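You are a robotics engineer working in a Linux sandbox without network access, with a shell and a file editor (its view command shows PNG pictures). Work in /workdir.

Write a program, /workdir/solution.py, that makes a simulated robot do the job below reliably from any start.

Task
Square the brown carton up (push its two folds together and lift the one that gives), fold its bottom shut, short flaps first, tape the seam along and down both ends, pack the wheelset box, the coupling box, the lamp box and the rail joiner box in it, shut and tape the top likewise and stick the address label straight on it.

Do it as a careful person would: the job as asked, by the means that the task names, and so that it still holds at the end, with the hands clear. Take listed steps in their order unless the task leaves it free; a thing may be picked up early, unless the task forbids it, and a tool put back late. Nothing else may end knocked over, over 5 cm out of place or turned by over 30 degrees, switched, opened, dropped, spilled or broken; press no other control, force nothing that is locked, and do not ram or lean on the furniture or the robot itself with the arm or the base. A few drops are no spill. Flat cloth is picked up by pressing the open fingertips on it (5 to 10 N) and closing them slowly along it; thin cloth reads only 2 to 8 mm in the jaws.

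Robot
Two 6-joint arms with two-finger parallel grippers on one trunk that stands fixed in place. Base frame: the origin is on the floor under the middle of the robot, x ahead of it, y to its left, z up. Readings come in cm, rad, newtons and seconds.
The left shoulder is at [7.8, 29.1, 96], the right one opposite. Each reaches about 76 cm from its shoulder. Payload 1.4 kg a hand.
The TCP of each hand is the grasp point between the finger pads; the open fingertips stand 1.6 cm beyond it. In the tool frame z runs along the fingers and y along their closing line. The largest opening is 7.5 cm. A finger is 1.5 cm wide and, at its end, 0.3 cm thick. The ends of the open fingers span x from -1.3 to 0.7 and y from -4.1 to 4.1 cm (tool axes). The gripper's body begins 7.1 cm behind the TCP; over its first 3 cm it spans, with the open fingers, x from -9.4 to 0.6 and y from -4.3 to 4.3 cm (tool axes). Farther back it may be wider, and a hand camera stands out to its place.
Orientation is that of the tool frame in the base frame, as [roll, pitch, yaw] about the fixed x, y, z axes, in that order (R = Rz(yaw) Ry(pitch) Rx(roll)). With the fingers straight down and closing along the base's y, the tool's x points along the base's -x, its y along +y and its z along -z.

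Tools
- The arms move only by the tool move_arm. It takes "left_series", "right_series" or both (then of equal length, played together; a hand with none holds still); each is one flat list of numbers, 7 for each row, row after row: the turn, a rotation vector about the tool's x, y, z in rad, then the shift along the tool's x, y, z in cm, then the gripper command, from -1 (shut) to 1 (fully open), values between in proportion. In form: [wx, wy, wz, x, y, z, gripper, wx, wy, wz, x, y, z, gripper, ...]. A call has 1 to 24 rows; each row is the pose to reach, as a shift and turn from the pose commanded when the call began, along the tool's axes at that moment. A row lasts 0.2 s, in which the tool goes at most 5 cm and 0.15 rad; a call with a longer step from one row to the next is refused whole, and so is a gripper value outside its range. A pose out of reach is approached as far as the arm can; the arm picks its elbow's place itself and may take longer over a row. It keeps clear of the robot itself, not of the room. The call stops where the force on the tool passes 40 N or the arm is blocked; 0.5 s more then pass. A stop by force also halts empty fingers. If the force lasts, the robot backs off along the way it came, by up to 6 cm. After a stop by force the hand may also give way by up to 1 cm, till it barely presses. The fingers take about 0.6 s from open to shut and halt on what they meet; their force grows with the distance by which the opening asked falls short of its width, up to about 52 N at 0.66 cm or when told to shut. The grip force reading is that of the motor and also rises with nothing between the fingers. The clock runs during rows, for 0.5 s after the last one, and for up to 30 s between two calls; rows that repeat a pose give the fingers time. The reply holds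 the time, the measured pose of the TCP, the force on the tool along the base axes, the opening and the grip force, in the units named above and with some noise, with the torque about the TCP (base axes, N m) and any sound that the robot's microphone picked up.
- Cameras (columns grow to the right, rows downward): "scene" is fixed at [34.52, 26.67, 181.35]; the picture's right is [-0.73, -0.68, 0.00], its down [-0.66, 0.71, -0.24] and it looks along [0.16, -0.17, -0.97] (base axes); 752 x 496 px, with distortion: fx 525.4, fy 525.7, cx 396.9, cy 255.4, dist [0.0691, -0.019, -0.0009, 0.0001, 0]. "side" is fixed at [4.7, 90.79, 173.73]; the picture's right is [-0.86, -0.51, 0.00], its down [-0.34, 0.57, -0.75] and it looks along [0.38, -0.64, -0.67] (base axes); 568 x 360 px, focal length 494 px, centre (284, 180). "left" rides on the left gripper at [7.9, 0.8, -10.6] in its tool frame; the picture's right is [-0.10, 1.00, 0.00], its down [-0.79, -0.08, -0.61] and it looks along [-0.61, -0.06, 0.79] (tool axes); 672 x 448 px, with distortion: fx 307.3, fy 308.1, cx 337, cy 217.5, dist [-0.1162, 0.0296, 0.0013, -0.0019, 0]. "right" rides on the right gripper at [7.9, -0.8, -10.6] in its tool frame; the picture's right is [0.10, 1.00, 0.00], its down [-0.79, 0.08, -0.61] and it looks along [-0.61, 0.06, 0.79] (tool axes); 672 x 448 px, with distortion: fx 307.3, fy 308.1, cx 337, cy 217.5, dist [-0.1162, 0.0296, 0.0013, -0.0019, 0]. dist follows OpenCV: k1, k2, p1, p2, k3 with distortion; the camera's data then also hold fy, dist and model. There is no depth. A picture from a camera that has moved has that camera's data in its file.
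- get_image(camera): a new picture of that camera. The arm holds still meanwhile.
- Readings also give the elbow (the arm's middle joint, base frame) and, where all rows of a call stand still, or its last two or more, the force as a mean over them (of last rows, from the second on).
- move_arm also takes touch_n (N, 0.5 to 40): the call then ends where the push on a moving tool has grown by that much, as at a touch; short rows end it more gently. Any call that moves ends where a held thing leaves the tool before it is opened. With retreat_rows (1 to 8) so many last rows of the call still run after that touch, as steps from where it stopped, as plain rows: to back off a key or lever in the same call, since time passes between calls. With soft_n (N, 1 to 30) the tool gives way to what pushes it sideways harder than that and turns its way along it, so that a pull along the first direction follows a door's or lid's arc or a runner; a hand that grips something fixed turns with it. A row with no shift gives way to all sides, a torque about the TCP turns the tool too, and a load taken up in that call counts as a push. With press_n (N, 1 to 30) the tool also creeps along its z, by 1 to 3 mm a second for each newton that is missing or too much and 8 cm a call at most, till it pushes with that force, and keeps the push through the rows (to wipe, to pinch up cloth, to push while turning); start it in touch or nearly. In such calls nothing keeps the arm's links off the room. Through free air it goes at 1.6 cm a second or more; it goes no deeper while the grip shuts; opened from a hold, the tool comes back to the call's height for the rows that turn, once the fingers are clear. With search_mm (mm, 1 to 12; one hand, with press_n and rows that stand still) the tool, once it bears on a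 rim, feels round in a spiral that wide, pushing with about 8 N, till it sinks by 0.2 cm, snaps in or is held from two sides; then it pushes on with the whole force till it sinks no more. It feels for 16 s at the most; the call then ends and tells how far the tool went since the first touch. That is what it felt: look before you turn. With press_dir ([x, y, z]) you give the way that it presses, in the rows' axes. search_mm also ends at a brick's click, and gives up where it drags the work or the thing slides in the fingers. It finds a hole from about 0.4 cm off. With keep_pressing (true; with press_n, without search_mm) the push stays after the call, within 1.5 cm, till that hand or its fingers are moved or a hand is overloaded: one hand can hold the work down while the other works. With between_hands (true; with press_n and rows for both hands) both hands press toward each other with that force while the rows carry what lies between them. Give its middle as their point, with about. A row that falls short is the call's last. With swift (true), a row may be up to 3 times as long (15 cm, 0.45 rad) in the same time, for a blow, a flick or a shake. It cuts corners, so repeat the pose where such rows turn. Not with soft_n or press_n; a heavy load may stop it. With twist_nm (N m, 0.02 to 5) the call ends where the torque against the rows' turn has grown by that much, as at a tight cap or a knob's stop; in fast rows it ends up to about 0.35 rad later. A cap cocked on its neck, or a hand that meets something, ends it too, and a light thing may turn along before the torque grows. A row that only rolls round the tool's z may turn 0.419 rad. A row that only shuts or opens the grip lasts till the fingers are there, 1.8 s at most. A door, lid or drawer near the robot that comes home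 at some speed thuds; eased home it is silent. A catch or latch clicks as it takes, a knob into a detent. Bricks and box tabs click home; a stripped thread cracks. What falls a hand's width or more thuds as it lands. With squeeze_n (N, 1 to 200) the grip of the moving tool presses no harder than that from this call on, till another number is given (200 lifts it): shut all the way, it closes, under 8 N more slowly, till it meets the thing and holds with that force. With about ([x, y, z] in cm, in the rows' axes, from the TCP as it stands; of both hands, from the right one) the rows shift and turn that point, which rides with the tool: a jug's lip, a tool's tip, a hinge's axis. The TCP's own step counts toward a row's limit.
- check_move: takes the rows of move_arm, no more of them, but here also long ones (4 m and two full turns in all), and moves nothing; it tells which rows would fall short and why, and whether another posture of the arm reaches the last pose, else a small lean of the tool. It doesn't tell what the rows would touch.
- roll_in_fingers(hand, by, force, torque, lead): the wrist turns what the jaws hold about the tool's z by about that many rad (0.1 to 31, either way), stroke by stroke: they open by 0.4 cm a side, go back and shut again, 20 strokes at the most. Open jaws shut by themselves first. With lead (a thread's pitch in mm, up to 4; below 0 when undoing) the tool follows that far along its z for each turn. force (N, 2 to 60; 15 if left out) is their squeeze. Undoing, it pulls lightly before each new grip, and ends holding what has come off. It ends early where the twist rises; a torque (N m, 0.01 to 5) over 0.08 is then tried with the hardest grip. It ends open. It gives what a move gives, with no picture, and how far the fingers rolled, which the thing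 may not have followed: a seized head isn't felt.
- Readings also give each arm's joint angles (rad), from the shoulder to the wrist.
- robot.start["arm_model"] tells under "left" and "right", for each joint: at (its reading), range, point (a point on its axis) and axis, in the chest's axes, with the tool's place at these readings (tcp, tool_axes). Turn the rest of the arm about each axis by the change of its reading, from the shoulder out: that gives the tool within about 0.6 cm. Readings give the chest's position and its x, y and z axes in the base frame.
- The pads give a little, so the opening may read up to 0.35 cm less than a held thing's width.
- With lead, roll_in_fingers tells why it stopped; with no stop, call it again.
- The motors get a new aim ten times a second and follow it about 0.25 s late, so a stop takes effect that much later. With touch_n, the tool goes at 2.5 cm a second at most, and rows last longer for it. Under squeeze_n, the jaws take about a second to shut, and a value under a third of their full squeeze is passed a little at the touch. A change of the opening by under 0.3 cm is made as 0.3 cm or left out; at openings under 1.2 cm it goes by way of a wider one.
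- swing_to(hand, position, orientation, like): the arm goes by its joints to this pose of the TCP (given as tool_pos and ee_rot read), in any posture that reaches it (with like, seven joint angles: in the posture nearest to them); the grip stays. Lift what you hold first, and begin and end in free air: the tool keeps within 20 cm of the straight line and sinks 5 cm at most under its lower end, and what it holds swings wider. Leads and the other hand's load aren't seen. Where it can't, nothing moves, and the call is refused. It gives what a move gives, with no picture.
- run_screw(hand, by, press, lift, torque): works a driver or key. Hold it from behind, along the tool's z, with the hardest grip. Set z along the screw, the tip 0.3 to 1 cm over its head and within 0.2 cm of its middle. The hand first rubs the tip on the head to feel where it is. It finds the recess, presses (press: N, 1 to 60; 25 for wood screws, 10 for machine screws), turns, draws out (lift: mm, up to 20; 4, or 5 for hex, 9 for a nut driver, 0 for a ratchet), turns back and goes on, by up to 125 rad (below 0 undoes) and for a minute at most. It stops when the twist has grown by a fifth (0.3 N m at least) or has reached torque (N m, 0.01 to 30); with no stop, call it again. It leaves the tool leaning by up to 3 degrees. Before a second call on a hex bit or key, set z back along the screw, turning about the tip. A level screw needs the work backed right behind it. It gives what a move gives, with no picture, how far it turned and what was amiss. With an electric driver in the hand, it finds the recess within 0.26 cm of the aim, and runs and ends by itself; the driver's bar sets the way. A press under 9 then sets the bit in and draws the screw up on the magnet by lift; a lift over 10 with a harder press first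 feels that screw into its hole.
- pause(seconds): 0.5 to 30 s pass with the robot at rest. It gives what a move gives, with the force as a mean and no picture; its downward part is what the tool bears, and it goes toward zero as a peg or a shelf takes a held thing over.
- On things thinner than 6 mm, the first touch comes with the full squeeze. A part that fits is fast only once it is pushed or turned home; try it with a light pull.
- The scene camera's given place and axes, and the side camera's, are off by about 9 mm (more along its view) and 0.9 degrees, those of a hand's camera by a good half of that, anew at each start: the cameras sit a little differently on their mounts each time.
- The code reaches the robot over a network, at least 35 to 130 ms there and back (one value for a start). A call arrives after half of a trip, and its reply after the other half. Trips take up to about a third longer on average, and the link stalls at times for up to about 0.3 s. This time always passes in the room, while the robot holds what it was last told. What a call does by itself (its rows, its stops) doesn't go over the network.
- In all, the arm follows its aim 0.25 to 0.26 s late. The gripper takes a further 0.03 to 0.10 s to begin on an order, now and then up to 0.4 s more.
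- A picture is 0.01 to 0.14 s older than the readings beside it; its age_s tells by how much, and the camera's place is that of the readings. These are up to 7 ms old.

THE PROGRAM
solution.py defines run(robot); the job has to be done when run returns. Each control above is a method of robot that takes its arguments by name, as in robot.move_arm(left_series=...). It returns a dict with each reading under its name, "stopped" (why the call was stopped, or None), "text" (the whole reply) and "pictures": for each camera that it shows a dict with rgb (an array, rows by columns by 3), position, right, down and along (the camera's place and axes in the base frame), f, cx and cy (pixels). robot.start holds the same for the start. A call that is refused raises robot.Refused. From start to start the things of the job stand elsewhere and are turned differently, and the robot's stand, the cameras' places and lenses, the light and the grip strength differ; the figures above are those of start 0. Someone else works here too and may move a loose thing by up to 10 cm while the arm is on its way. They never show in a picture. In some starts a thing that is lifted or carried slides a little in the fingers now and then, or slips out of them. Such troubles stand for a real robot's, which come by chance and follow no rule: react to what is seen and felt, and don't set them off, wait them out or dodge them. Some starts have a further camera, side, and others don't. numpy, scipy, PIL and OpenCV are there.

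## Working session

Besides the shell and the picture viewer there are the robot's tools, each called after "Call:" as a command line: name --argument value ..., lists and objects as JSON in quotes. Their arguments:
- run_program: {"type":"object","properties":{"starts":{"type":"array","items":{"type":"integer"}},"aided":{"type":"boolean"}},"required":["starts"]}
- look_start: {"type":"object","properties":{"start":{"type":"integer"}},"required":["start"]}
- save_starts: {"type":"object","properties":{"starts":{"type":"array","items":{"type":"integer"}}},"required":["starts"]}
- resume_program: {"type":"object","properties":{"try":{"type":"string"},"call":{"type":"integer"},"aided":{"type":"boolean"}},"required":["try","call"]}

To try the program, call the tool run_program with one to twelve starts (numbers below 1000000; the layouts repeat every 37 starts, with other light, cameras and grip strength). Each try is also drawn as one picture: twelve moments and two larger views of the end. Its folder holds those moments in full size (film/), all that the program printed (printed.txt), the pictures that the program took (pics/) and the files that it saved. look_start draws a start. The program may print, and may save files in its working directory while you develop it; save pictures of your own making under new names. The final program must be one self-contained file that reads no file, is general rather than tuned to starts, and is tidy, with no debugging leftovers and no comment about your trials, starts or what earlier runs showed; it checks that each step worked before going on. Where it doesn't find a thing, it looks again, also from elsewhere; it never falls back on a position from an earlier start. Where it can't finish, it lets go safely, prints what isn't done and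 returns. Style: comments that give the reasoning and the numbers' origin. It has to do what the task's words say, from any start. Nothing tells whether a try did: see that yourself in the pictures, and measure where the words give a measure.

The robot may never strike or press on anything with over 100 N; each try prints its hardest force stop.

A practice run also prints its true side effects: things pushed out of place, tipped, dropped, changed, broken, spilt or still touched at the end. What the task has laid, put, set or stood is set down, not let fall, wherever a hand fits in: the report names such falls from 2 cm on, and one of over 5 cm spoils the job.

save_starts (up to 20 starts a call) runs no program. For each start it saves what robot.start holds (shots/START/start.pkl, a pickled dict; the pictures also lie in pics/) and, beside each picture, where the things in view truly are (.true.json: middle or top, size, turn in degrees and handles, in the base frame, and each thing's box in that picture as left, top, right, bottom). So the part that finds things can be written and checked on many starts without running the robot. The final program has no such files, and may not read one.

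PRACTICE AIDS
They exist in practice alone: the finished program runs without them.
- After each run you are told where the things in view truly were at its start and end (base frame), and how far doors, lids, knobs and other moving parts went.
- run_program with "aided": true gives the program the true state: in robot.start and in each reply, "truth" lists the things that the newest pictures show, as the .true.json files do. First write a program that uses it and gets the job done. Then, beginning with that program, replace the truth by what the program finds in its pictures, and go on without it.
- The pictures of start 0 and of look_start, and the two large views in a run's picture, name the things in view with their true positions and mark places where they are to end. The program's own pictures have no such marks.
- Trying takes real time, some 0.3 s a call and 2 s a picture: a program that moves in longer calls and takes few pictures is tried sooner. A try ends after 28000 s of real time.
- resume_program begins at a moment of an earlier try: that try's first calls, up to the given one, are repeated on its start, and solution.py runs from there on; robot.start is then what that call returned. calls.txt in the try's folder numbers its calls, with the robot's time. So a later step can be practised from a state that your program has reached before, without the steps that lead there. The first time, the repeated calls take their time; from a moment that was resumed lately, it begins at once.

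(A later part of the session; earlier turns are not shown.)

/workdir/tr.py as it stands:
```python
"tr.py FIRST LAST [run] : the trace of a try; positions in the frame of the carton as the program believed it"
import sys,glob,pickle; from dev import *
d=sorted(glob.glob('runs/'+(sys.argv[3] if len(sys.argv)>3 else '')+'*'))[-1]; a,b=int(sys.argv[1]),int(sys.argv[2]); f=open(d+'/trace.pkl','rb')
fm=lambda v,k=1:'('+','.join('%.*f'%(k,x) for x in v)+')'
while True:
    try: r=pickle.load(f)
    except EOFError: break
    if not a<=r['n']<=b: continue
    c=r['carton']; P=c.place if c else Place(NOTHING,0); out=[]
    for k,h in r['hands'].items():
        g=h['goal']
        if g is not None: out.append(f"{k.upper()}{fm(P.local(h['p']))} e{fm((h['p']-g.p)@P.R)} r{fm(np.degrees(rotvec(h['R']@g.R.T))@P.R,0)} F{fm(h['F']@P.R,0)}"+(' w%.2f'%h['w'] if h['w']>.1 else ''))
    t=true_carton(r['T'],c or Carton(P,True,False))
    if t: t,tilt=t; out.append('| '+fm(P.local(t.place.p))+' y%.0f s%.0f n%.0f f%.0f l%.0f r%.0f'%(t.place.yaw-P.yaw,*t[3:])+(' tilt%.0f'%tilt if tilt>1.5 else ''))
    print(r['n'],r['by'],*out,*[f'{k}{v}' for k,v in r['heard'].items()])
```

```bash
cd /workdir; ls; wc -l src/*.py
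```

```text
__pycache__
aik.py
build.py
ck
core.py
crop.py
dev.py
ed.py
fake.py
fitk.py
geo.py
kin.py
last.sh
lib.py
model.pkl
mont.py
pics
plan.py
r1.py
reach1.py
reach2.py
reach3.py
reach4.py
reach5.py
runs
s1.py
s2.py
s3.py
s4.py
s5.py
s6.py
shots
solution.py
src
start0
states
steps.py
t1.py
t_cal.py
t_depth.py
t_static.py
t_w.py
tab.py
tab2.py
tab3.py
tab4.py
tops.py
tr.py
util.py
v
vis.py
x1.py
x2.py
  141 src/a_base.py
  157 src/b_arm.py
  247 src/c_rig.py
  347 src/d_vision.py
  870 src/e_job.py
 1762 total
```

```bash
cd /workdir; python3 tr.py 150 207 2>&1 | cut -c1-220
```

```text
151 travel:500 L(-21.3,33.9,-5.4) e(0.1,0.0,-0.0) r(0,-0,0) F(-1,-2,-0) w7.47 | (0.3,-0.2,0.1) y1 s1 n39 f35 l87 r80
153 grasp_gun:1111 L(-21.3,34.0,-11.3) e(0.1,0.1,0.0) r(0,-0,0) F(0,-0,1) w7.47 | (0.3,-0.2,0.1) y1 s1 n39 f44 l87 r80
154 grasp_gun:1112 L(-21.3,34.1,-11.4) e(0.1,0.2,-0.0) r(0,-0,-0) F(-0,2,2) w2.19 | (0.3,-0.2,0.1) y1 s1 n39 f44 l87 r80
155 take_gun:1157 L(-21.3,34.2,-5.3) e(0.1,0.3,0.1) r(1,-0,-0) F(-0,1,-4) w2.19 | (0.3,-0.2,0.1) y1 s1 n39 f35 l87 r80
156 travel:500 R(-0.0,-4.8,13.7) e(-0.0,-0.2,0.1) r(0,-0,-0) F(1,2,0) w7.50 | (0.3,-0.2,0.0) y1 s1 n39 f35 l87 r87
158 tack:1571 R(0.0,-4.5,5.2) e(0.0,0.1,-0.2) r(1,-1,0) F(-1,-0,18) w3.55 | (0.3,-0.2,0.0) y1 s1 n90 f90 l90 r90
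159 travel:500 L(0.4,3.4,10.0) e(0.4,0.4,0.5) r(1,-1,-0) F(1,-0,-4) w2.19 | (0.3,-0.2,0.0) y1 s1 n90 f90 l90 r90
160 feel:481 L(0.1,2.8,7.5) e(0.1,0.3,0.3) r(1,-0,-0) F(1,1,-4) w2.19 | (0.3,-0.2,0.0) y1 s1 n90 f90 l90 r90
161 feel:485 L(0.2,2.8,7.2) e(0.2,0.3,0.4) r(1,-1,-0) F(1,1,-3) w2.19 | (0.3,-0.2,0.0) y1 s1 n90 f90 l90 r90
162 feel:485 L(0.1,2.8,6.6) e(0.1,0.3,0.4) r(1,-1,-0) F(-1,1,-4) w2.19 | (0.3,-0.2,0.0) y1 s1 n90 f90 l90 r90
163 feel:485 L(0.1,2.8,6.1) e(0.1,0.3,0.3) r(1,-1,-0) F(-2,-1,-4) w2.19 | (0.3,-0.2,0.0) y1 s1 n90 f90 l90 r90
164 feel:485 L(0.3,2.8,5.9) e(0.3,0.3,0.7) r(1,-1,-0) F(0,0,-2) w2.19 | (0.3,-0.2,0.0) y1 s1 n90 f90 l90 r90
165 feel:488 L(0.1,2.9,5.7) e(0.1,0.4,0.0) r(1,-1,0) F(2,1,3) w2.19 | (0.3,-0.2,0.0) y1 s1 n90 f90 l90 r90 rip1
166 tack:1577 L(0.1,9.5,5.6) e(0.1,-0.1,-0.0) r(-0,-0,0) F(0,-2,3) w2.19 | (0.3,-0.2,0.0) y1 s1 n90 f90 l90 r90 rip2
167 down_left_end:1586 L(-0.0,14.1,3.9) e(-0.0,0.2,0.2) r(1,-0,-0) F(-1,-2,-4) w2.19 | (0.3,-0.2,0.0) y1 s1 n90 f90 l90 r90
168 feel:481 L(-0.1,13.2,3.7) e(-0.1,0.3,-0.1) r(1,-1,-0) F(2,2,-4) w2.19 | (0.3,-0.2,0.0) y1 s1 n90 f90 l90 r90
169 feel:485 L(-0.0,12.8,3.9) e(-0.0,0.3,0.1) r(1,-1,-0) F(2,3,-4) w2.19 | (0.3,-0.2,0.0) y1 s1 n90 f90 l90 r90
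170 feel:485 L(0.0,12.3,3.9) e(0.0,0.2,0.1) r(1,-1,-0) F(1,2,-5) w2.19 | (0.3,-0.2,0.0) y1 s1 n90 f90 l90 r90
171 feel:485 L(-0.0,11.9,3.8) e(-0.0,0.2,0.0) r(1,-0,-0) F(1,1,-3) w2.19 | (0.3,-0.2,0.0) y1 s1 n90 f90 l90 r90
172 feel:485 L(0.1,11.7,3.9) e(0.1,0.4,0.1) r(1,-1,0) F(2,4,-4) w2.19 | (0.3,-0.2,0.0) y1 s1 n90 f90 l90 r90
173 feel:488 L(-0.1,11.3,3.9) e(-0.1,-0.1,0.1) r(0,-0,-0) F(-1,5,-3) w2.19 | (0.3,-0.2,0.0) y1 s1 n90 f90 l90 r90 rip1
174 down_left_end:1588 L(-0.3,11.4,-0.6) e(-0.3,-0.1,-0.1) r(1,0,-0) F(0,7,-4) w2.19 | (0.2,-0.2,0.0) y1 s1 n90 f90 l90 r90 rip1
175 down_left_end:1592 L(-0.1,11.8,-0.3) e(-0.1,0.2,0.2) r(0,-0,-0) F(1,6,-4) w2.19 | (0.3,-0.2,0.0) y1 s1 n90 f90 l90 r90 snap1
176 down_left_end:1593 L(0.4,19.9,10.2) e(0.4,0.4,0.6) r(1,-1,0) F(1,-0,-5) w2.19 | (0.3,-0.2,0.0) y1 s1 n90 f90 l90 r90
177 tack:1578 R(0.0,-7.5,9.3) e(0.0,0.1,-0.1) r(-0,0,-0) F(1,1,-2) w3.55 | (0.3,-0.2,0.0) y1 s1 n90 f90 l90 r90
179 travel:500 R(5.1,-6.1,8.3) e(0.1,-0.1,-0.1) r(-0,-0,-0) F(-1,-1,-0) | (-0.0,-0.0,0.0) y0 s1 n90 f90 l90 r90
181 feel:481 R(5.0,-6.1,6.5) e(0.0,-0.1,0.0) r(0,-0,-0) F(1,-0,1) | (-0.0,-0.0,0.0) y0 s1 n90 f90 l90 r90
182 feel:485 R(5.1,-6.0,6.2) e(0.1,0.0,0.2) r(1,-0,-0) F(-0,-0,1) | (-0.0,-0.0,0.0) y0 s1 n90 f90 l90 r90
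183 feel:485 R(5.0,-5.9,6.2) e(0.0,0.1,0.5) r(1,-1,0) F(-0,-0,2) | (-0.0,-0.0,0.0) y0 s1 n90 f90 l90 r90
184 feel:488 R(4.9,-6.1,5.6) e(-0.1,-0.1,-0.5) r(-0,0,-0) F(1,-0,16) | (-0.0,-0.0,0.0) y0 s1 n90 f90 l90 r90
185 travel:500 L(0.0,-14.6,9.6) e(0.0,-0.0,0.6) r(-0,-1,-0) F(-2,1,-5) w2.19 | (-0.0,-0.0,0.0) y0 s1 n90 f90 l90 r90
186 lay_strip:1612 L(0.2,-14.6,0.6) e(0.2,-0.0,0.6) r(-0,-1,-0) F(-1,0,-3) w2.19 | (-0.0,-0.0,0.0) y0 s1 n90 f90 l90 r90
187 feel:481 L(0.4,-13.3,0.6) e(0.4,0.0,0.6) r(-0,-1,0) F(1,-1,-4) w2.19 | (-0.0,-0.0,0.0) y0 s1 n90 f90 l90 r90
188 feel:485 L(0.3,-12.8,0.7) e(0.3,-0.1,0.7) r(-0,-1,0) F(1,-0,-4) w2.19 | (-0.0,-0.0,0.0) y0 s1 n90 f90 l90 r90
189 feel:485 L(0.4,-12.3,0.6) e(0.4,-0.2,0.6) r(-0,-1,-0) F(1,-1,-4) w2.19 | (-0.0,-0.0,0.0) y0 s1 n90 f90 l90 r90
190 feel:485 L(0.4,-12.2,0.6) e(0.4,-0.7,0.6) r(-1,-1,-1) F(1,-1,-4) w2.19 | (-0.0,-0.0,0.0) y0 s1 n90 f90 l90 r90
191 feel:488 L(0.1,-11.6,0.5) e(0.1,0.6,0.5) r(0,-0,1) F(1,-5,-3) w2.19 | (-0.0,-0.0,0.0) y0 s1 n90 f90 l90 r90 rip1
192 lay_strip:1614 L(-0.1,-11.6,4.2) e(-0.1,0.6,0.0) r(1,0,1) F(-0,-5,-5) w2.19 | (-0.0,-0.0,0.0) y0 s0 n90 f90 l90 r90 rip1
193 lay_strip:1616 L(-0.0,-8.1,6.7) e(-0.0,1.8,0.5) r(3,-0,2) F(1,-0,-4) w2.19 | (-0.0,-0.0,0.0) y0 s0 n90 f90 l90 r90
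195 lay_strip:1617 L(-0.1,2.3,5.8) e(-0.1,0.3,-0.3) r(1,0,0) F(1,-2,3) w2.19 | (-0.0,-0.0,0.0) y0 s0 n90 f90 l90 r90 rip5
196 lay_strip:1620 L(0.1,10.1,5.6) e(0.1,0.5,-0.1) r(1,-0,1) F(0,0,5) w2.19 | (-0.0,-0.0,0.0) y0 s0 n90 f90 l90 r90 rip2
197 down_left_end:1586 L(0.2,14.2,4.0) e(0.2,0.3,0.1) r(1,-1,0) F(0,0,-3) w2.19 | (-0.0,-0.0,0.0) y0 s0 n90 f90 l90 r90
198 feel:481 L(0.1,13.1,3.8) e(0.1,0.2,-0.1) r(1,-1,-0) F(1,1,-5) w2.19 | (-0.0,-0.0,0.0) y0 s0 n90 f90 l90 r90
199 feel:485 L(0.1,12.7,3.8) e(0.1,0.2,-0.0) r(1,-0,-0) F(1,1,-3) w2.19 | (-0.0,-0.0,0.0) y0 s0 n90 f90 l90 r90
200 feel:485 L(0.1,12.4,3.9) e(0.1,0.3,0.0) r(1,-0,-0) F(1,1,-4) w2.19 | (-0.0,-0.0,0.0) y0 s0 n90 f90 l90 r90
201 feel:485 L(0.1,12.0,3.9) e(0.1,0.3,0.0) r(1,-0,0) F(2,1,-5) w2.19 | (-0.0,-0.0,0.0) y0 s0 n90 f90 l90 r90
202 feel:485 L(0.3,11.9,3.8) e(0.3,0.6,-0.1) r(1,-1,1) F(1,3,-5) w2.19 | (-0.0,-0.0,0.0) y0 s0 n90 f90 l90 r90
203 feel:488 L(-0.1,11.4,4.0) e(-0.1,-0.3,0.1) r(0,-0,-1) F(2,8,-4) w2.19 | (-0.2,-0.1,0.0) y1 s0 n90 f90 l90 r90 rip1
204 down_left_end:1588 L(-0.2,11.5,-0.5) e(-0.2,-0.3,-0.2) r(0,0,-1) F(-1,4,-2) w2.19 | (-0.2,-0.2,0.0) y1 s0 n90 f90 l90 r90 rip1
205 down_left_end:1592 L(-0.0,11.9,-0.2) e(-0.0,-0.0,0.1) r(-0,-0,-1) F(1,5,-4) w2.19 | (-0.2,-0.2,0.0) y1 s0 n90 f90 l90 r90 snap1
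206 down_left_end:1593 L(0.3,20.3,10.3) e(0.3,0.6,0.6) r(1,-1,0) F(-1,-1,-5) w2.19 | (-0.3,-0.2,0.0) y1 s0 n90 f90 l90 r90
207 lay_strip:1622 R(5.0,-6.1,10.0) e(0.0,-0.1,-0.1) r(0,0,0) F(-1,-1,-0) | (-0.3,-0.2,0.0) y1 s0 n90 f90 l90 r90
```

```bash
cd /workdir; cat src/a_base.py src/b_arm.py src/c_rig.py
```

```text
"""Makes up the brown carton, packs the four boxes in it, tapes it and labels it.

Lengths are in cm, forces in N and angles in degrees unless they are joint angles (rad).
"""
import re
from collections import Counter, namedtuple
from functools import partial

import cv2
import numpy as np
from scipy.spatial.transform import Rotation

X, Y, Z = np.eye(3)
LEVEL = np.eye(3)

# ---------------------------------------------------------------------------------------
# The things of the job, as measured on the bench
# ---------------------------------------------------------------------------------------

BENCH = 80.0                  # height of the bench top

# The carton's own axes: x across it, y along the seam, z toward the open end.
HALF_X, HALF_Y = 7.25, 10.5   # half the inside; the walls' creases lie on their inner faces
CARD = 0.35                   # thickness of the card
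MID_X, MID_Y = HALF_X + CARD / 2, HALF_Y + CARD / 2   # the flaps hinge in the card's middle
END = HALF_Y + CARD           # from the middle to the outside of an end wall
LONG_HINGE = 4.6              # from the middle of the walls to the long flaps' creases
SHORT_HINGE = 4.25            # the short flaps' creases lie one card lower
FLAP = 7.25                   # from crease to free edge
SHUT = LONG_HINGE + CARD / 2  # from the middle to the outside of a shut end
OPEN = LONG_HINGE + FLAP      # from the middle to the edges of an open end

BOXES = {                     # in the order of packing: colour, then length, width, height
    "wheelset box": ("blue", (7.0, 4.0, 3.4)),
    "coupling box": ("red", (6.2, 4.2, 2.4)),
    "lamp box": ("green", (7.2, 3.6, 2.8)),
    "rail joiner box": ("yellow", (5.2, 3.6, 2.6)),
}
BOARD = (42.0, 19.0, 1.4)     # carries the boxes and the label feeder
LABEL = (11.4, 7.6)
LABEL_Z = 88.9                # it lies on top of its feeder...
OVERHANG = 2.4                # ...and one end stands out by this much


class Snag(Exception):
    """A step did not go as it should."""


# ---------------------------------------------------------------------------------------
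# Small geometry
# ---------------------------------------------------------------------------------------

def vec(*values):
    return np.array(values, float)


def turn(rotvec):
    return Rotation.from_rotvec(rotvec).as_matrix()


def rotvec(R):
    return Rotation.from_matrix(R).as_rotvec()


def rx(angle):
    return turn(X * np.radians(angle))


def ry(angle):
    return turn(Y * np.radians(angle))


def rz(angle):
    return turn(Z * np.radians(angle))


def sin(angle):
    return np.sin(np.radians(angle))


def cos(angle):
    return np.cos(np.radians(angle))


def length(v):
    return np.linalg.norm(v, axis=-1)


def bearing(v):
    return np.degrees(np.arctan2(v[1], v[0]))


def fold_angle(angle, period=360):
    """The same direction, within half a period of zero."""
    return (angle + period / 2) % period - period / 2


def blend(R0, R1, share):
    return R0 @ turn(rotvec(R0.T @ R1) * np.clip(share, 0, 1))


def aim(azimuth, tilt, roll=0):
    """Fingers tilted from straight down toward an azimuth. Unrolled, the camera is below."""
    return rz(azimuth) @ ry(-tilt) @ rz(roll) @ np.diag([-1.0, 1.0, -1.0])


class Place(namedtuple("Place", "p yaw")):
    """Where a thing stands and how it is turned about the vertical."""

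    @property
    def R(self):
        return rz(self.yaw)

    def at(self, x, y, z):
        return self.p + self.R @ vec(x, y, z)

    def local(self, point):
        return (point - self.p) @ self.R

    def differs(self, other, distance, angle):
        return length(self.p - other.p) > distance or abs(self.yaw - other.yaw) > angle


Block = namedtuple("Block", "p R half")   # a cuboid: middle, axes, half its size


def block(place, middle, size):
    return Block(place.at(*middle), place.R, vec(*size) / 2)


def in_blocks(points, blocks):
    """The points in the axes of each block, as (..., block, 3), and the blocks' half sizes."""
    middles, axes, halves = (np.array(part) for part in zip(*blocks))
    return np.einsum("...bi,bij->...bj", points[..., None, :] - middles, axes), halves


def distances(points, blocks):
    """From each point to each block; below zero inside."""
    local, halves = in_blocks(points, blocks)
    beyond = np.abs(local) - halves
    return length(np.maximum(beyond, 0)) + np.minimum(beyond.max(-1), 0)


# ---------------------------------------------------------------------------------------
# The arm: joints, give, bulk and routes. A hand's pose is that of its fingertips.
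# ---------------------------------------------------------------------------------------

TIP = 1.6   # from the TCP to the fingertips

# From robot.start["arm_model"]: a turret, three joints in its plane, a sideways joint, a roll.
TURRET = vec(6, 30, 96)
SHOULDER_OFFSET, UPPER_ARM, ELBOW_OFFSET, FOREARM, WRIST_LINK = 2.0, 26.4, 6.0, 24.5, 7.4
WRIST_TO_TIP = vec(4.4, 0, 16.63 + TIP)
LOWEST = vec(-2.583, -1.536, 0.035, -1.536, 0.035, -2.059)
HIGHEST = vec(3.019, 2.059, 3.054, 1.536, 3.107, 2.059)
# N cm per rad, from how far each joint reads off its command under a known push.
STIFFNESS = vec(25000, 25000, 25000, 1150, 1150, 1100)
# About how many cm the hand moves for a rad of each joint.
LEVERS = vec(45, 45, 35, 24, 18, 10)
LINK_RADIUS = 4.2


def forward(side, joints):
    """Fingertips, tool axes and points along the forearm and wrist; side is +1 for left."""
    q = np.moveaxis(np.asarray(joints, float), -1, 0)[..., None]
    out = X * np.cos(q[0]) - Y * np.sin(q[0])
    sideways = X * np.sin(q[0]) + Y * np.cos(q[0])

    def link(from_upright):
        return out * np.sin(from_upright) + Z * np.cos(from_upright)

    forearm, last = q[1] + q[2], q[1] + q[2] + q[3]
    elbow = (TURRET * (1, side, 1) + SHOULDER_OFFSET * out + UPPER_ARM * link(q[1])
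             + ELBOW_OFFSET * link(forearm - np.pi / 2))
    bend = elbow + FOREARM * link(forearm)
    wrist = bend + WRIST_LINK * link(last)
    z = link(last) * np.sin(q[4]) - sideways * np.cos(q[4])
    unrolled = link(last + np.pi / 2)
    x = unrolled * np.cos(q[5]) - np.cross(z, unrolled) * np.sin(q[5])
    R = np.stack([x, np.cross(z, x), z], -1)
    # The last two points stand for the motor that sticks out on the back of the wrist.
    links = [elbow + (bend - elbow) * share for share in (0, 0.25, 0.5, 0.75, 1)]
    links += [wrist, wrist - 5.5 * unrolled, (bend + wrist) / 2 - 5 * unrolled]
    return wrist + R @ WRIST_TO_TIP, R, np.stack(links, -2)


def inverse(side, tip, R):
    """Joint angles for a pose, and how many rad of room are left (below zero: out of reach)."""
    x, z = R[..., 0], R[..., 2]
    wrist = tip - R @ WRIST_TO_TIP - TURRET * (1, side, 1)
    azimuth = np.arctan2(wrist[..., 1], wrist[..., 0])
    c, s = np.cos(azimuth), np.sin(azimuth)
    last = np.arctan2(z[..., 0] * c + z[..., 1] * s, z[..., 2])
    sideways = np.arccos(np.clip(z[..., 0] * s - z[..., 1] * c, -1, 1))
    out = np.hypot(wrist[..., 0], wrist[..., 1]) - SHOULDER_OFFSET - WRIST_LINK * np.sin(last)
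    up = wrist[..., 2] - WRIST_LINK * np.cos(last)
    span, lower = np.hypot(out, up), np.hypot(ELBOW_OFFSET, FOREARM)
    bend = np.arccos(np.clip((span**2 - UPPER_ARM**2 - lower**2) / (2 * UPPER_ARM * lower), -1, 1))
    shoulder = np.arctan2(out, up) - np.arctan2(lower * np.sin(bend), UPPER_ARM + lower * np.cos(bend))
    elbow = bend + np.arctan2(ELBOW_OFFSET, FOREARM)
    unrolled = np.stack([np.cos(last) * c, np.cos(last) * s, -np.sin(last)], -1)
    roll = np.arctan2((np.cross(x, unrolled) * z).sum(-1), (x * unrolled).sum(-1))
    pitch = fold_angle(last - shoulder - elbow, 2 * np.pi)
    joints = np.stack([-azimuth, shoulder, elbow, pitch, sideways, roll], -1)
    room = np.minimum(joints - LOWEST, HIGHEST - joints).min(-1)
    # The arm is stretched at 51.6 cm; the last centimetre is of no use.
    return joints, np.minimum(room, (50.5 - span) * 0.08)


def brace(side, tip, R, loads):
    """The pose to command so that the soft joints, bent by the loads, leave the hand at the
    given one. A load is a point in the tool's axes and the force that acts on it."""
    joints, room = inverse(side, tip, R)
    if room < -0.08 or not any(force.any() for _, force in loads):
        return tip, R
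    tips, axes, _ = forward(side, np.vstack([joints, joints + 1e-4 * np.eye(6)]))
    work = sum((tips + axes @ point) @ force for point, force in loads)
    return forward(side, joints - (work[1:] - work[0]) / 1e-4 / STIFFNESS)[:2]


def hand_points(gap):
    """Points on the outside of a hand that is open by gap, in its axes."""
    points = []
    for back in (0, 1.5, 3, 5, 7, 8.6):
        # A finger is a plate: one edge straight, one slanted, thicker toward its root.
        thick, slanted = 0.3 + 0.22 * back, -1.3 - 0.94 * back
        for x, y in ((0.7, thick), ((0.7 + slanted) / 2, thick), (slanted, 0.3 * thick)):
            points += [(x, gap / 2 + y, -back), (x, -gap / 2 - y, -back)]
    points += [(x, y, z) for x in (0.6, -4.4, -9.4) for y in (-4.3, 0, 4.3) for z in (-8.7, -11.7)]
    points += [(x, y, z) for x in (7, 10.5) for y in (-2.3, 2.3) for z in (-11.3, -15)]   # camera
    points += [(3, 0, -13), (5, 0, -13)]                                                  # its stalk
    points += [(-4.4 + 3.3 * cos(a), 3.3 * sin(a), z) for a in range(0, 360, 60)          # motor
               for z in (-15, -19, -22)]
    return np.array(points)


def bulk(side, joints, gap, cargo=()):
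    """The arm as balls: their middles and radii. Cargo is rows of x, y, z, radius."""
    tip, R, links = forward(side, joints)
    balls = np.vstack([np.pad(hand_points(gap), ((0, 0), (0, 1))), np.reshape(cargo, (-1, 4))])
    middles = tip[..., None, :] + np.einsum("...ij,kj->...ki", R, balls[:, :3])
    return (np.concatenate([middles, links], -2),
            np.append(balls[:, 3], [LINK_RADIUS] * links.shape[-2]))


def find_route(start, goal, shape, blocks, other):
    """Joint postures from start to goal that keep shape(joints) clear of the blocks and of
    the other arm's balls, or None. Two trees of free moves grow till they meet."""
    def clearances(joints):
        middles, radii = shape(joints)
        to_blocks = (distances(middles, blocks) - radii[:, None]).min(1)
        to_arm = (length(middles[:, :, None] - other[0]) - radii[:, None] - other[1]).min((1, 2))
        return np.column_stack([to_blocks, to_arm - 1.5]), middles

    end_gaps, end_middles = clearances(np.array([start, goal]))

    def walk(a, b):
        """The free part of the move from a to b, and whether that is all of it."""
        count = int(np.abs((b - a) * LEVERS).sum() / 2) + 1
        joints = a + (b - a) * np.arange(1, count + 1)[:, None] / count
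        gaps, middles = clearances(joints)
        # 2.5 cm cover the arm's cut corners. Near an end that is closer to something, the
        # need starts from what that end has and grows with the distance from it.
        away = length(middles[:, None] - end_middles).max(-1)
        free = (gaps >= np.minimum(2.5, (end_gaps - 0.25 + 0.2 * away[..., None]).min(1))).all(1)
        return joints[:count if free.all() else free.argmin()], free.all()

    def grow(tree, target):
        branch = min(tree, key=lambda b: np.abs((b[-1] - target) * LEVERS).sum())
        joints, arrived = walk(branch[-1], target)
        if len(joints):
            branch = branch + [joints[-1]]
            tree.append(branch)
        return branch, arrived

    if walk(start, goal)[1]:
        return [start, goal]
    chance = np.random.default_rng(0)
    # Stay in front of the trunk, with the elbow up.
    low = np.maximum(LOWEST + 0.06, (-1.3, -0.8, 0, -2, 0, -3))
    high = np.minimum(HIGHEST - 0.06, (1.3, 1.5, 2.6, 2, 4, 3))
    trees = [[start]], [[goal]]
    for attempt in range(1200):
        mine, theirs = trees[attempt % 2], trees[1 - attempt % 2]
        stride = chance.normal(size=6) * chance.choice([3, 8]) / LEVERS
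        near, _ = grow(mine, np.clip(mine[chance.integers(len(mine))][-1] + stride, low, high))
        far, met = grow(theirs, near[-1])
        if met:
            break
    else:
        return None
    route = (near + far[-2::-1])[::-1 if attempt % 2 else 1]
    for _ in range(40):   # cut the detours
        i, j = sorted(chance.integers(len(route) - 1, size=2))
        a, b = (route[k] + (route[k + 1] - route[k]) * chance.random() for k in (i, j))
        if i < j and walk(a, b)[1]:
            route = route[:i + 1] + [a, b] + route[j + 1:]
    return route


# ---------------------------------------------------------------------------------------
# Moving the hands
# ---------------------------------------------------------------------------------------

WIDE = 7.5          # the largest opening
NOTHING = vec(0, 0, 0)

# A waypoint: where the hand's working point is to be, the tool's axes, the force that the
# point is to exert there, and the opening (None leaves it as it is).
Goal = namedtuple("Goal", "p R push gap", defaults=(NOTHING, None))


class Hand:
    def __init__(self, name, side):
        self.name, self.side = name, side
        self.gap = WIDE           # the opening last asked for
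        self.point = NOTHING      # the working point, in the tool's axes from the fingertips
        self.cargo = ()           # what it holds, as balls
        self.weight = NOTHING, NOTHING

    def read(self, reply):
        self.R = Rotation.from_euler("xyz", reply[self.name + "_ee_rot"]).as_matrix()
        self.tip = vec(*reply[self.name + "_tool_pos"]) + TIP * self.R[:, 2]
        self.width = reply[self.name + "_gripper_width"]

    @property
    def p(self):
        """Where the working point is, by the readings."""
        return self.tip + self.R @ self.point

    @property
    def joints(self):
        return inverse(self.side, self.tip, self.R)[0]

    def restart(self):
        """The robot takes the measured pose as its new command after a stop."""
        self.command = self.tip, self.R
        self.goal = Goal(self.p, self.R)

    def work_with(self, point):
        self.goal = self.goal._replace(p=self.goal.p + self.goal.R @ (point - self.point))
        self.point = point

    def command_for(self, goal):
        return brace(self.side, goal.p - goal.R @ self.point, goal.R,
                     [self.weight, (self.point, -goal.push)])

    def bulk(self, joints, gap=None):
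        return bulk(self.side, joints, self.gap if gap is None else gap, self.cargo)

    def covers(self):
        """Blocks that stand for this arm where it may hide something from a camera."""
        links = forward(self.side, self.joints)[2]
        upper = np.linspace(TURRET * (1, self.side, 1), links[0], 5)
        parts = [((-4.4, 0, -11), (5.5, 5.5, 3)), ((-4.4, 0, -18), (3.6, 3.6, 4)),
                 ((5.5, 0, -13.2), (5.2, 2, 2))]
        for y in (-self.width / 2 - 0.5, self.width / 2 + 0.5):
            parts += [((-1.5, y, -1.5), (2.5, 0.7, 1.7)), ((-3.5, y, -5.5), (4.5, 1.5, 2.5))]
        return ([Block(self.tip + self.R @ middle, self.R, vec(*half)) for middle, half in parts]
                + [Block(p, LEVEL, vec(3.8, 3.8, 3.8)) for p in (*links, *upper)])


class Rig:
    """The two arms, and what they have to keep clear of."""

    def __init__(self, robot):
        self.robot = robot
        self.left, self.right = self.hands = Hand("left", 1), Hand("right", -1)
        self.obstacles = {}
        self.heard = Counter()
        self.read(robot.start)
        for hand in self.hands:
            hand.restart()

    def read(self, reply):
        for hand in self.hands:
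            hand.read(reply)
        for sounds in re.findall(r"heard: (.*)", reply["text"]):
            self.heard.update(re.findall(r"\w+", sounds))

    def other(self, hand):
        return self.right if hand is self.left else self.left

    def blocks(self, without=()):
        return [b for name, group in self.obstacles.items() if name not in without for b in group]

    def pause(self, seconds):
        self.read(self.robot.pause(seconds=seconds))

    def send(self, goals, **options):
        """Plays one row for each goal. Tells whether a touch ended it; any other stop snags."""
        rows = {hand: [] for hand in goals}
        last = {hand: hand.command for hand in goals}
        for step in zip(*goals.values()):
            ahead = {hand: hand.command_for(goal) for hand, goal in zip(goals, step)}
            # Bracing can lengthen a row beyond the 5 cm and 0.15 rad allowed.
            parts = max(int(max(length(ahead[h][0] - last[h][0]) / 4.6,
                                length(rotvec(last[h][1].T @ ahead[h][1])) / 0.145)) + 1 for h in goals)
            for hand, goal in zip(goals, step):
                (p0, R0), (p1, R1) = last[hand], ahead[hand]
                rows[hand] += [(p0 + (p1 - p0) * share, blend(R0, R1, share), goal)
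                               for share in np.arange(1, parts + 1) / parts]
            last = ahead
        for first in range(0, len(next(iter(rows.values()))), 24):
            series = {}
            for hand in goals:
                p0, R0 = hand.command
                series[hand.name + "_series"] = [
                    float(number) for p, R, goal in rows[hand][first:first + 24]
                    for number in (*rotvec(R0.T @ R), *((p - TIP * R[:, 2] - p0) @ R0 + TIP * Z),
                                   np.clip(2 * goal.gap / WIDE - 1, -1, 1))]
            reply = self.robot.move_arm(**series, **options)
            self.read(reply)
            for hand in goals:
                p, R, hand.goal = rows[hand][first:first + 24][-1]
                hand.command, hand.gap = (p, R), hand.goal.gap
            if reply["stopped"]:
                for hand in self.hands:
                    hand.restart()
                if "touch_n" in options:
                    return True
                raise Snag("a move was stopped: " + reply["stopped"][:60])
            short = [hand for hand in goals if re.search(
                rf"^{hand.name}.*(out of reach|would meet)", reply["text"], re.MULTILINE)]
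            for hand in short:
                hand.restart()
            if short:
                raise Snag(f"the {short[0].name} hand fell short of its pose")
        return False

    def move(self, paths, step=1.5, **options):
        """Takes the hands together through their goals, along straight lines of step cm a row."""
        goals = {hand: [hand.goal._replace(gap=hand.gap)] for hand in paths}
        for targets in zip(*paths.values()):
            starts = [goals[hand][-1] for hand in paths]
            # The force changes by 3 N a row at the most, so that it doesn't come as a blow.
            count = max(int(max(length(b.p - a.p) / step, length(b.push - a.push) / 3,
                                length(rotvec(a.R.T @ b.R)) / min(0.08 * step, 0.13))) + 1
                        for a, b in zip(starts, targets))
            for hand, a, b in zip(paths, starts, targets):
                gap = a.gap if b.gap is None else b.gap
                goals[hand] += [Goal(a.p + (b.p - a.p) * share, blend(a.R, b.R, share),
                                     a.push + (b.push - a.push) * share, a.gap + (gap - a.gap) * share)
                                for share in np.arange(1, count + 1) / count]
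        return self.send({hand: rows[1:] for hand, rows in goals.items()}, **options)

    def go(self, hand, *goals, **options):
        return self.move({hand: goals}, **options)

    def shift(self, hand, *offsets, **options):
        """Moves the hand by these offsets from its last goal, and lets its push go."""
        p, R = hand.goal[:2]
        return self.go(hand, *[Goal(p + offset, R) for offset in offsets], **options)

    def grip(self, hand, gap, **options):
        self.send({hand: [hand.goal._replace(gap=gap)] * 3}, **options)

    def settle(self, hand, goal, within=0.1):
        """Goes to a goal in free air and takes out what the joints' friction leaves over."""
        self.go(hand, goal, step=1)
        for _ in range(2):
            if length(goal.p - hand.p) > within:
                self.go(hand, goal._replace(p=hand.goal.p + 0.8 * (goal.p - hand.p)))

    def feel(self, goals, before=1.0, beyond=2.0, stride=0.4):
        """Edges the hands along their pushes till they meet something near their goals, and
        leaves them bearing on it. Gives how much farther off it was, averaged over the hands.

        The force reading is swamped by friction, but a hand that stops following is plain.
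        """
        ways = {hand: goal.push / length(goal.push) for hand, goal in goals.items()}

        def at(depth):
            return {hand: [goal._replace(p=goal.p + ways[hand] * depth, push=NOTHING)]
                    for hand, goal in goals.items()}

        def reached():
            return np.mean([(hand.p - goal.p) @ ways[hand] for hand, goal in goals.items()])

        # The run-up turns the joints' friction the way it will act from here on.
        self.move({hand: far + at(-before)[hand] for hand, far in at(-before - 1).items()}, step=0.8)
        last = reached()
        lag = np.clip(-before - last, 0, 0.4)
        for depth in np.arange(stride - before, beyond, stride):
            self.move(at(depth))
            if reached() - last < 0.45 * stride:
                offset = reached() + lag
                self.move({hand: [goal._replace(p=goal.p + ways[hand] * offset)]
                           for hand, goal in goals.items()})
                return offset
            last = reached()
        raise Snag("nothing was felt where it should be")

    def travel(self, goals):
        """Takes the hands to their goals, one after the other, clear of everything known."""
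        for order in (list(goals), list(goals)[::-1]):
            routes = self.routes({hand: goals[hand] for hand in order})
            if routes:
                for hand, rows in routes.items():
                    self.send({hand: rows})
                return
        raise Snag("there is no free way for the " + " and ".join(h.name for h in goals) + " hand")

    def routes(self, goals):
        postures = {hand: hand.joints for hand in self.hands}
        routes = {}
        for hand, goal in goals.items():
            gap = hand.gap if goal.gap is None else goal.gap
            end, room = inverse(hand.side, goal.p - goal.R @ hand.point, goal.R)
            if room < -0.04:
                raise Snag(f"the {hand.name} hand can't reach {goal.p.round()}")
            other = self.other(hand)
            route = find_route(postures[hand], end, partial(hand.bulk, gap=max(gap, hand.width)),
                               self.blocks(), other.bulk(postures[other]))
            if route is None:
                return None
            postures[hand] = end
            # Rows as long as a row may be, evenly spaced along the route.
            joints = np.vstack([np.linspace(a, b, 40) for a, b in zip(route, route[1:])])
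            tips, axes, _ = forward(hand.side, joints)
            turns = length(rotvec(np.swapaxes(axes[:-1], 1, 2) @ axes[1:]))
            way = np.cumsum([0, *np.maximum(length(np.diff(tips, axis=0)) / 4, turns / 0.13) + 1e-9])
            marks = np.linspace(0, way[-1], int(way[-1]) + 2)[1:]
            tips, axes, _ = forward(hand.side, np.column_stack([np.interp(marks, way, q) for q in joints.T]))
            routes[hand] = [Goal(tip + R @ hand.point, R, NOTHING, gap) for tip, R in zip(tips, axes)]
        return routes

    def ease(self, hand, goals, without=()):
        """1 if the arm has 8 degrees of room in its joints and 1.5 cm of air at all these
        goals; less as it gets tight, below 0 where it doesn't work."""
        axes = np.array([goal.R for goal in goals])
        joints, room = inverse(hand.side, np.array([g.p for g in goals]) - axes @ hand.point, axes)
        middles, radii = hand.bulk(joints, goals[0].gap)
        air = (distances(middles, self.blocks(("bench", *without))) - radii[:, None]).min()
        return min(np.degrees(room.min()) / 8, air / 1.5, 1)

    def choose(self, hand, styles, goals_of, without=()):
        """The first style of doing something that is easy for the arm, or else the easiest."""
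        best = None, -np.inf
        for style in styles:
            ease = self.ease(hand, goals_of(style), without)
            if ease == 1:
                return style
            best = max(best, (style, ease), key=lambda pair: pair[1])
        return best[0]
```

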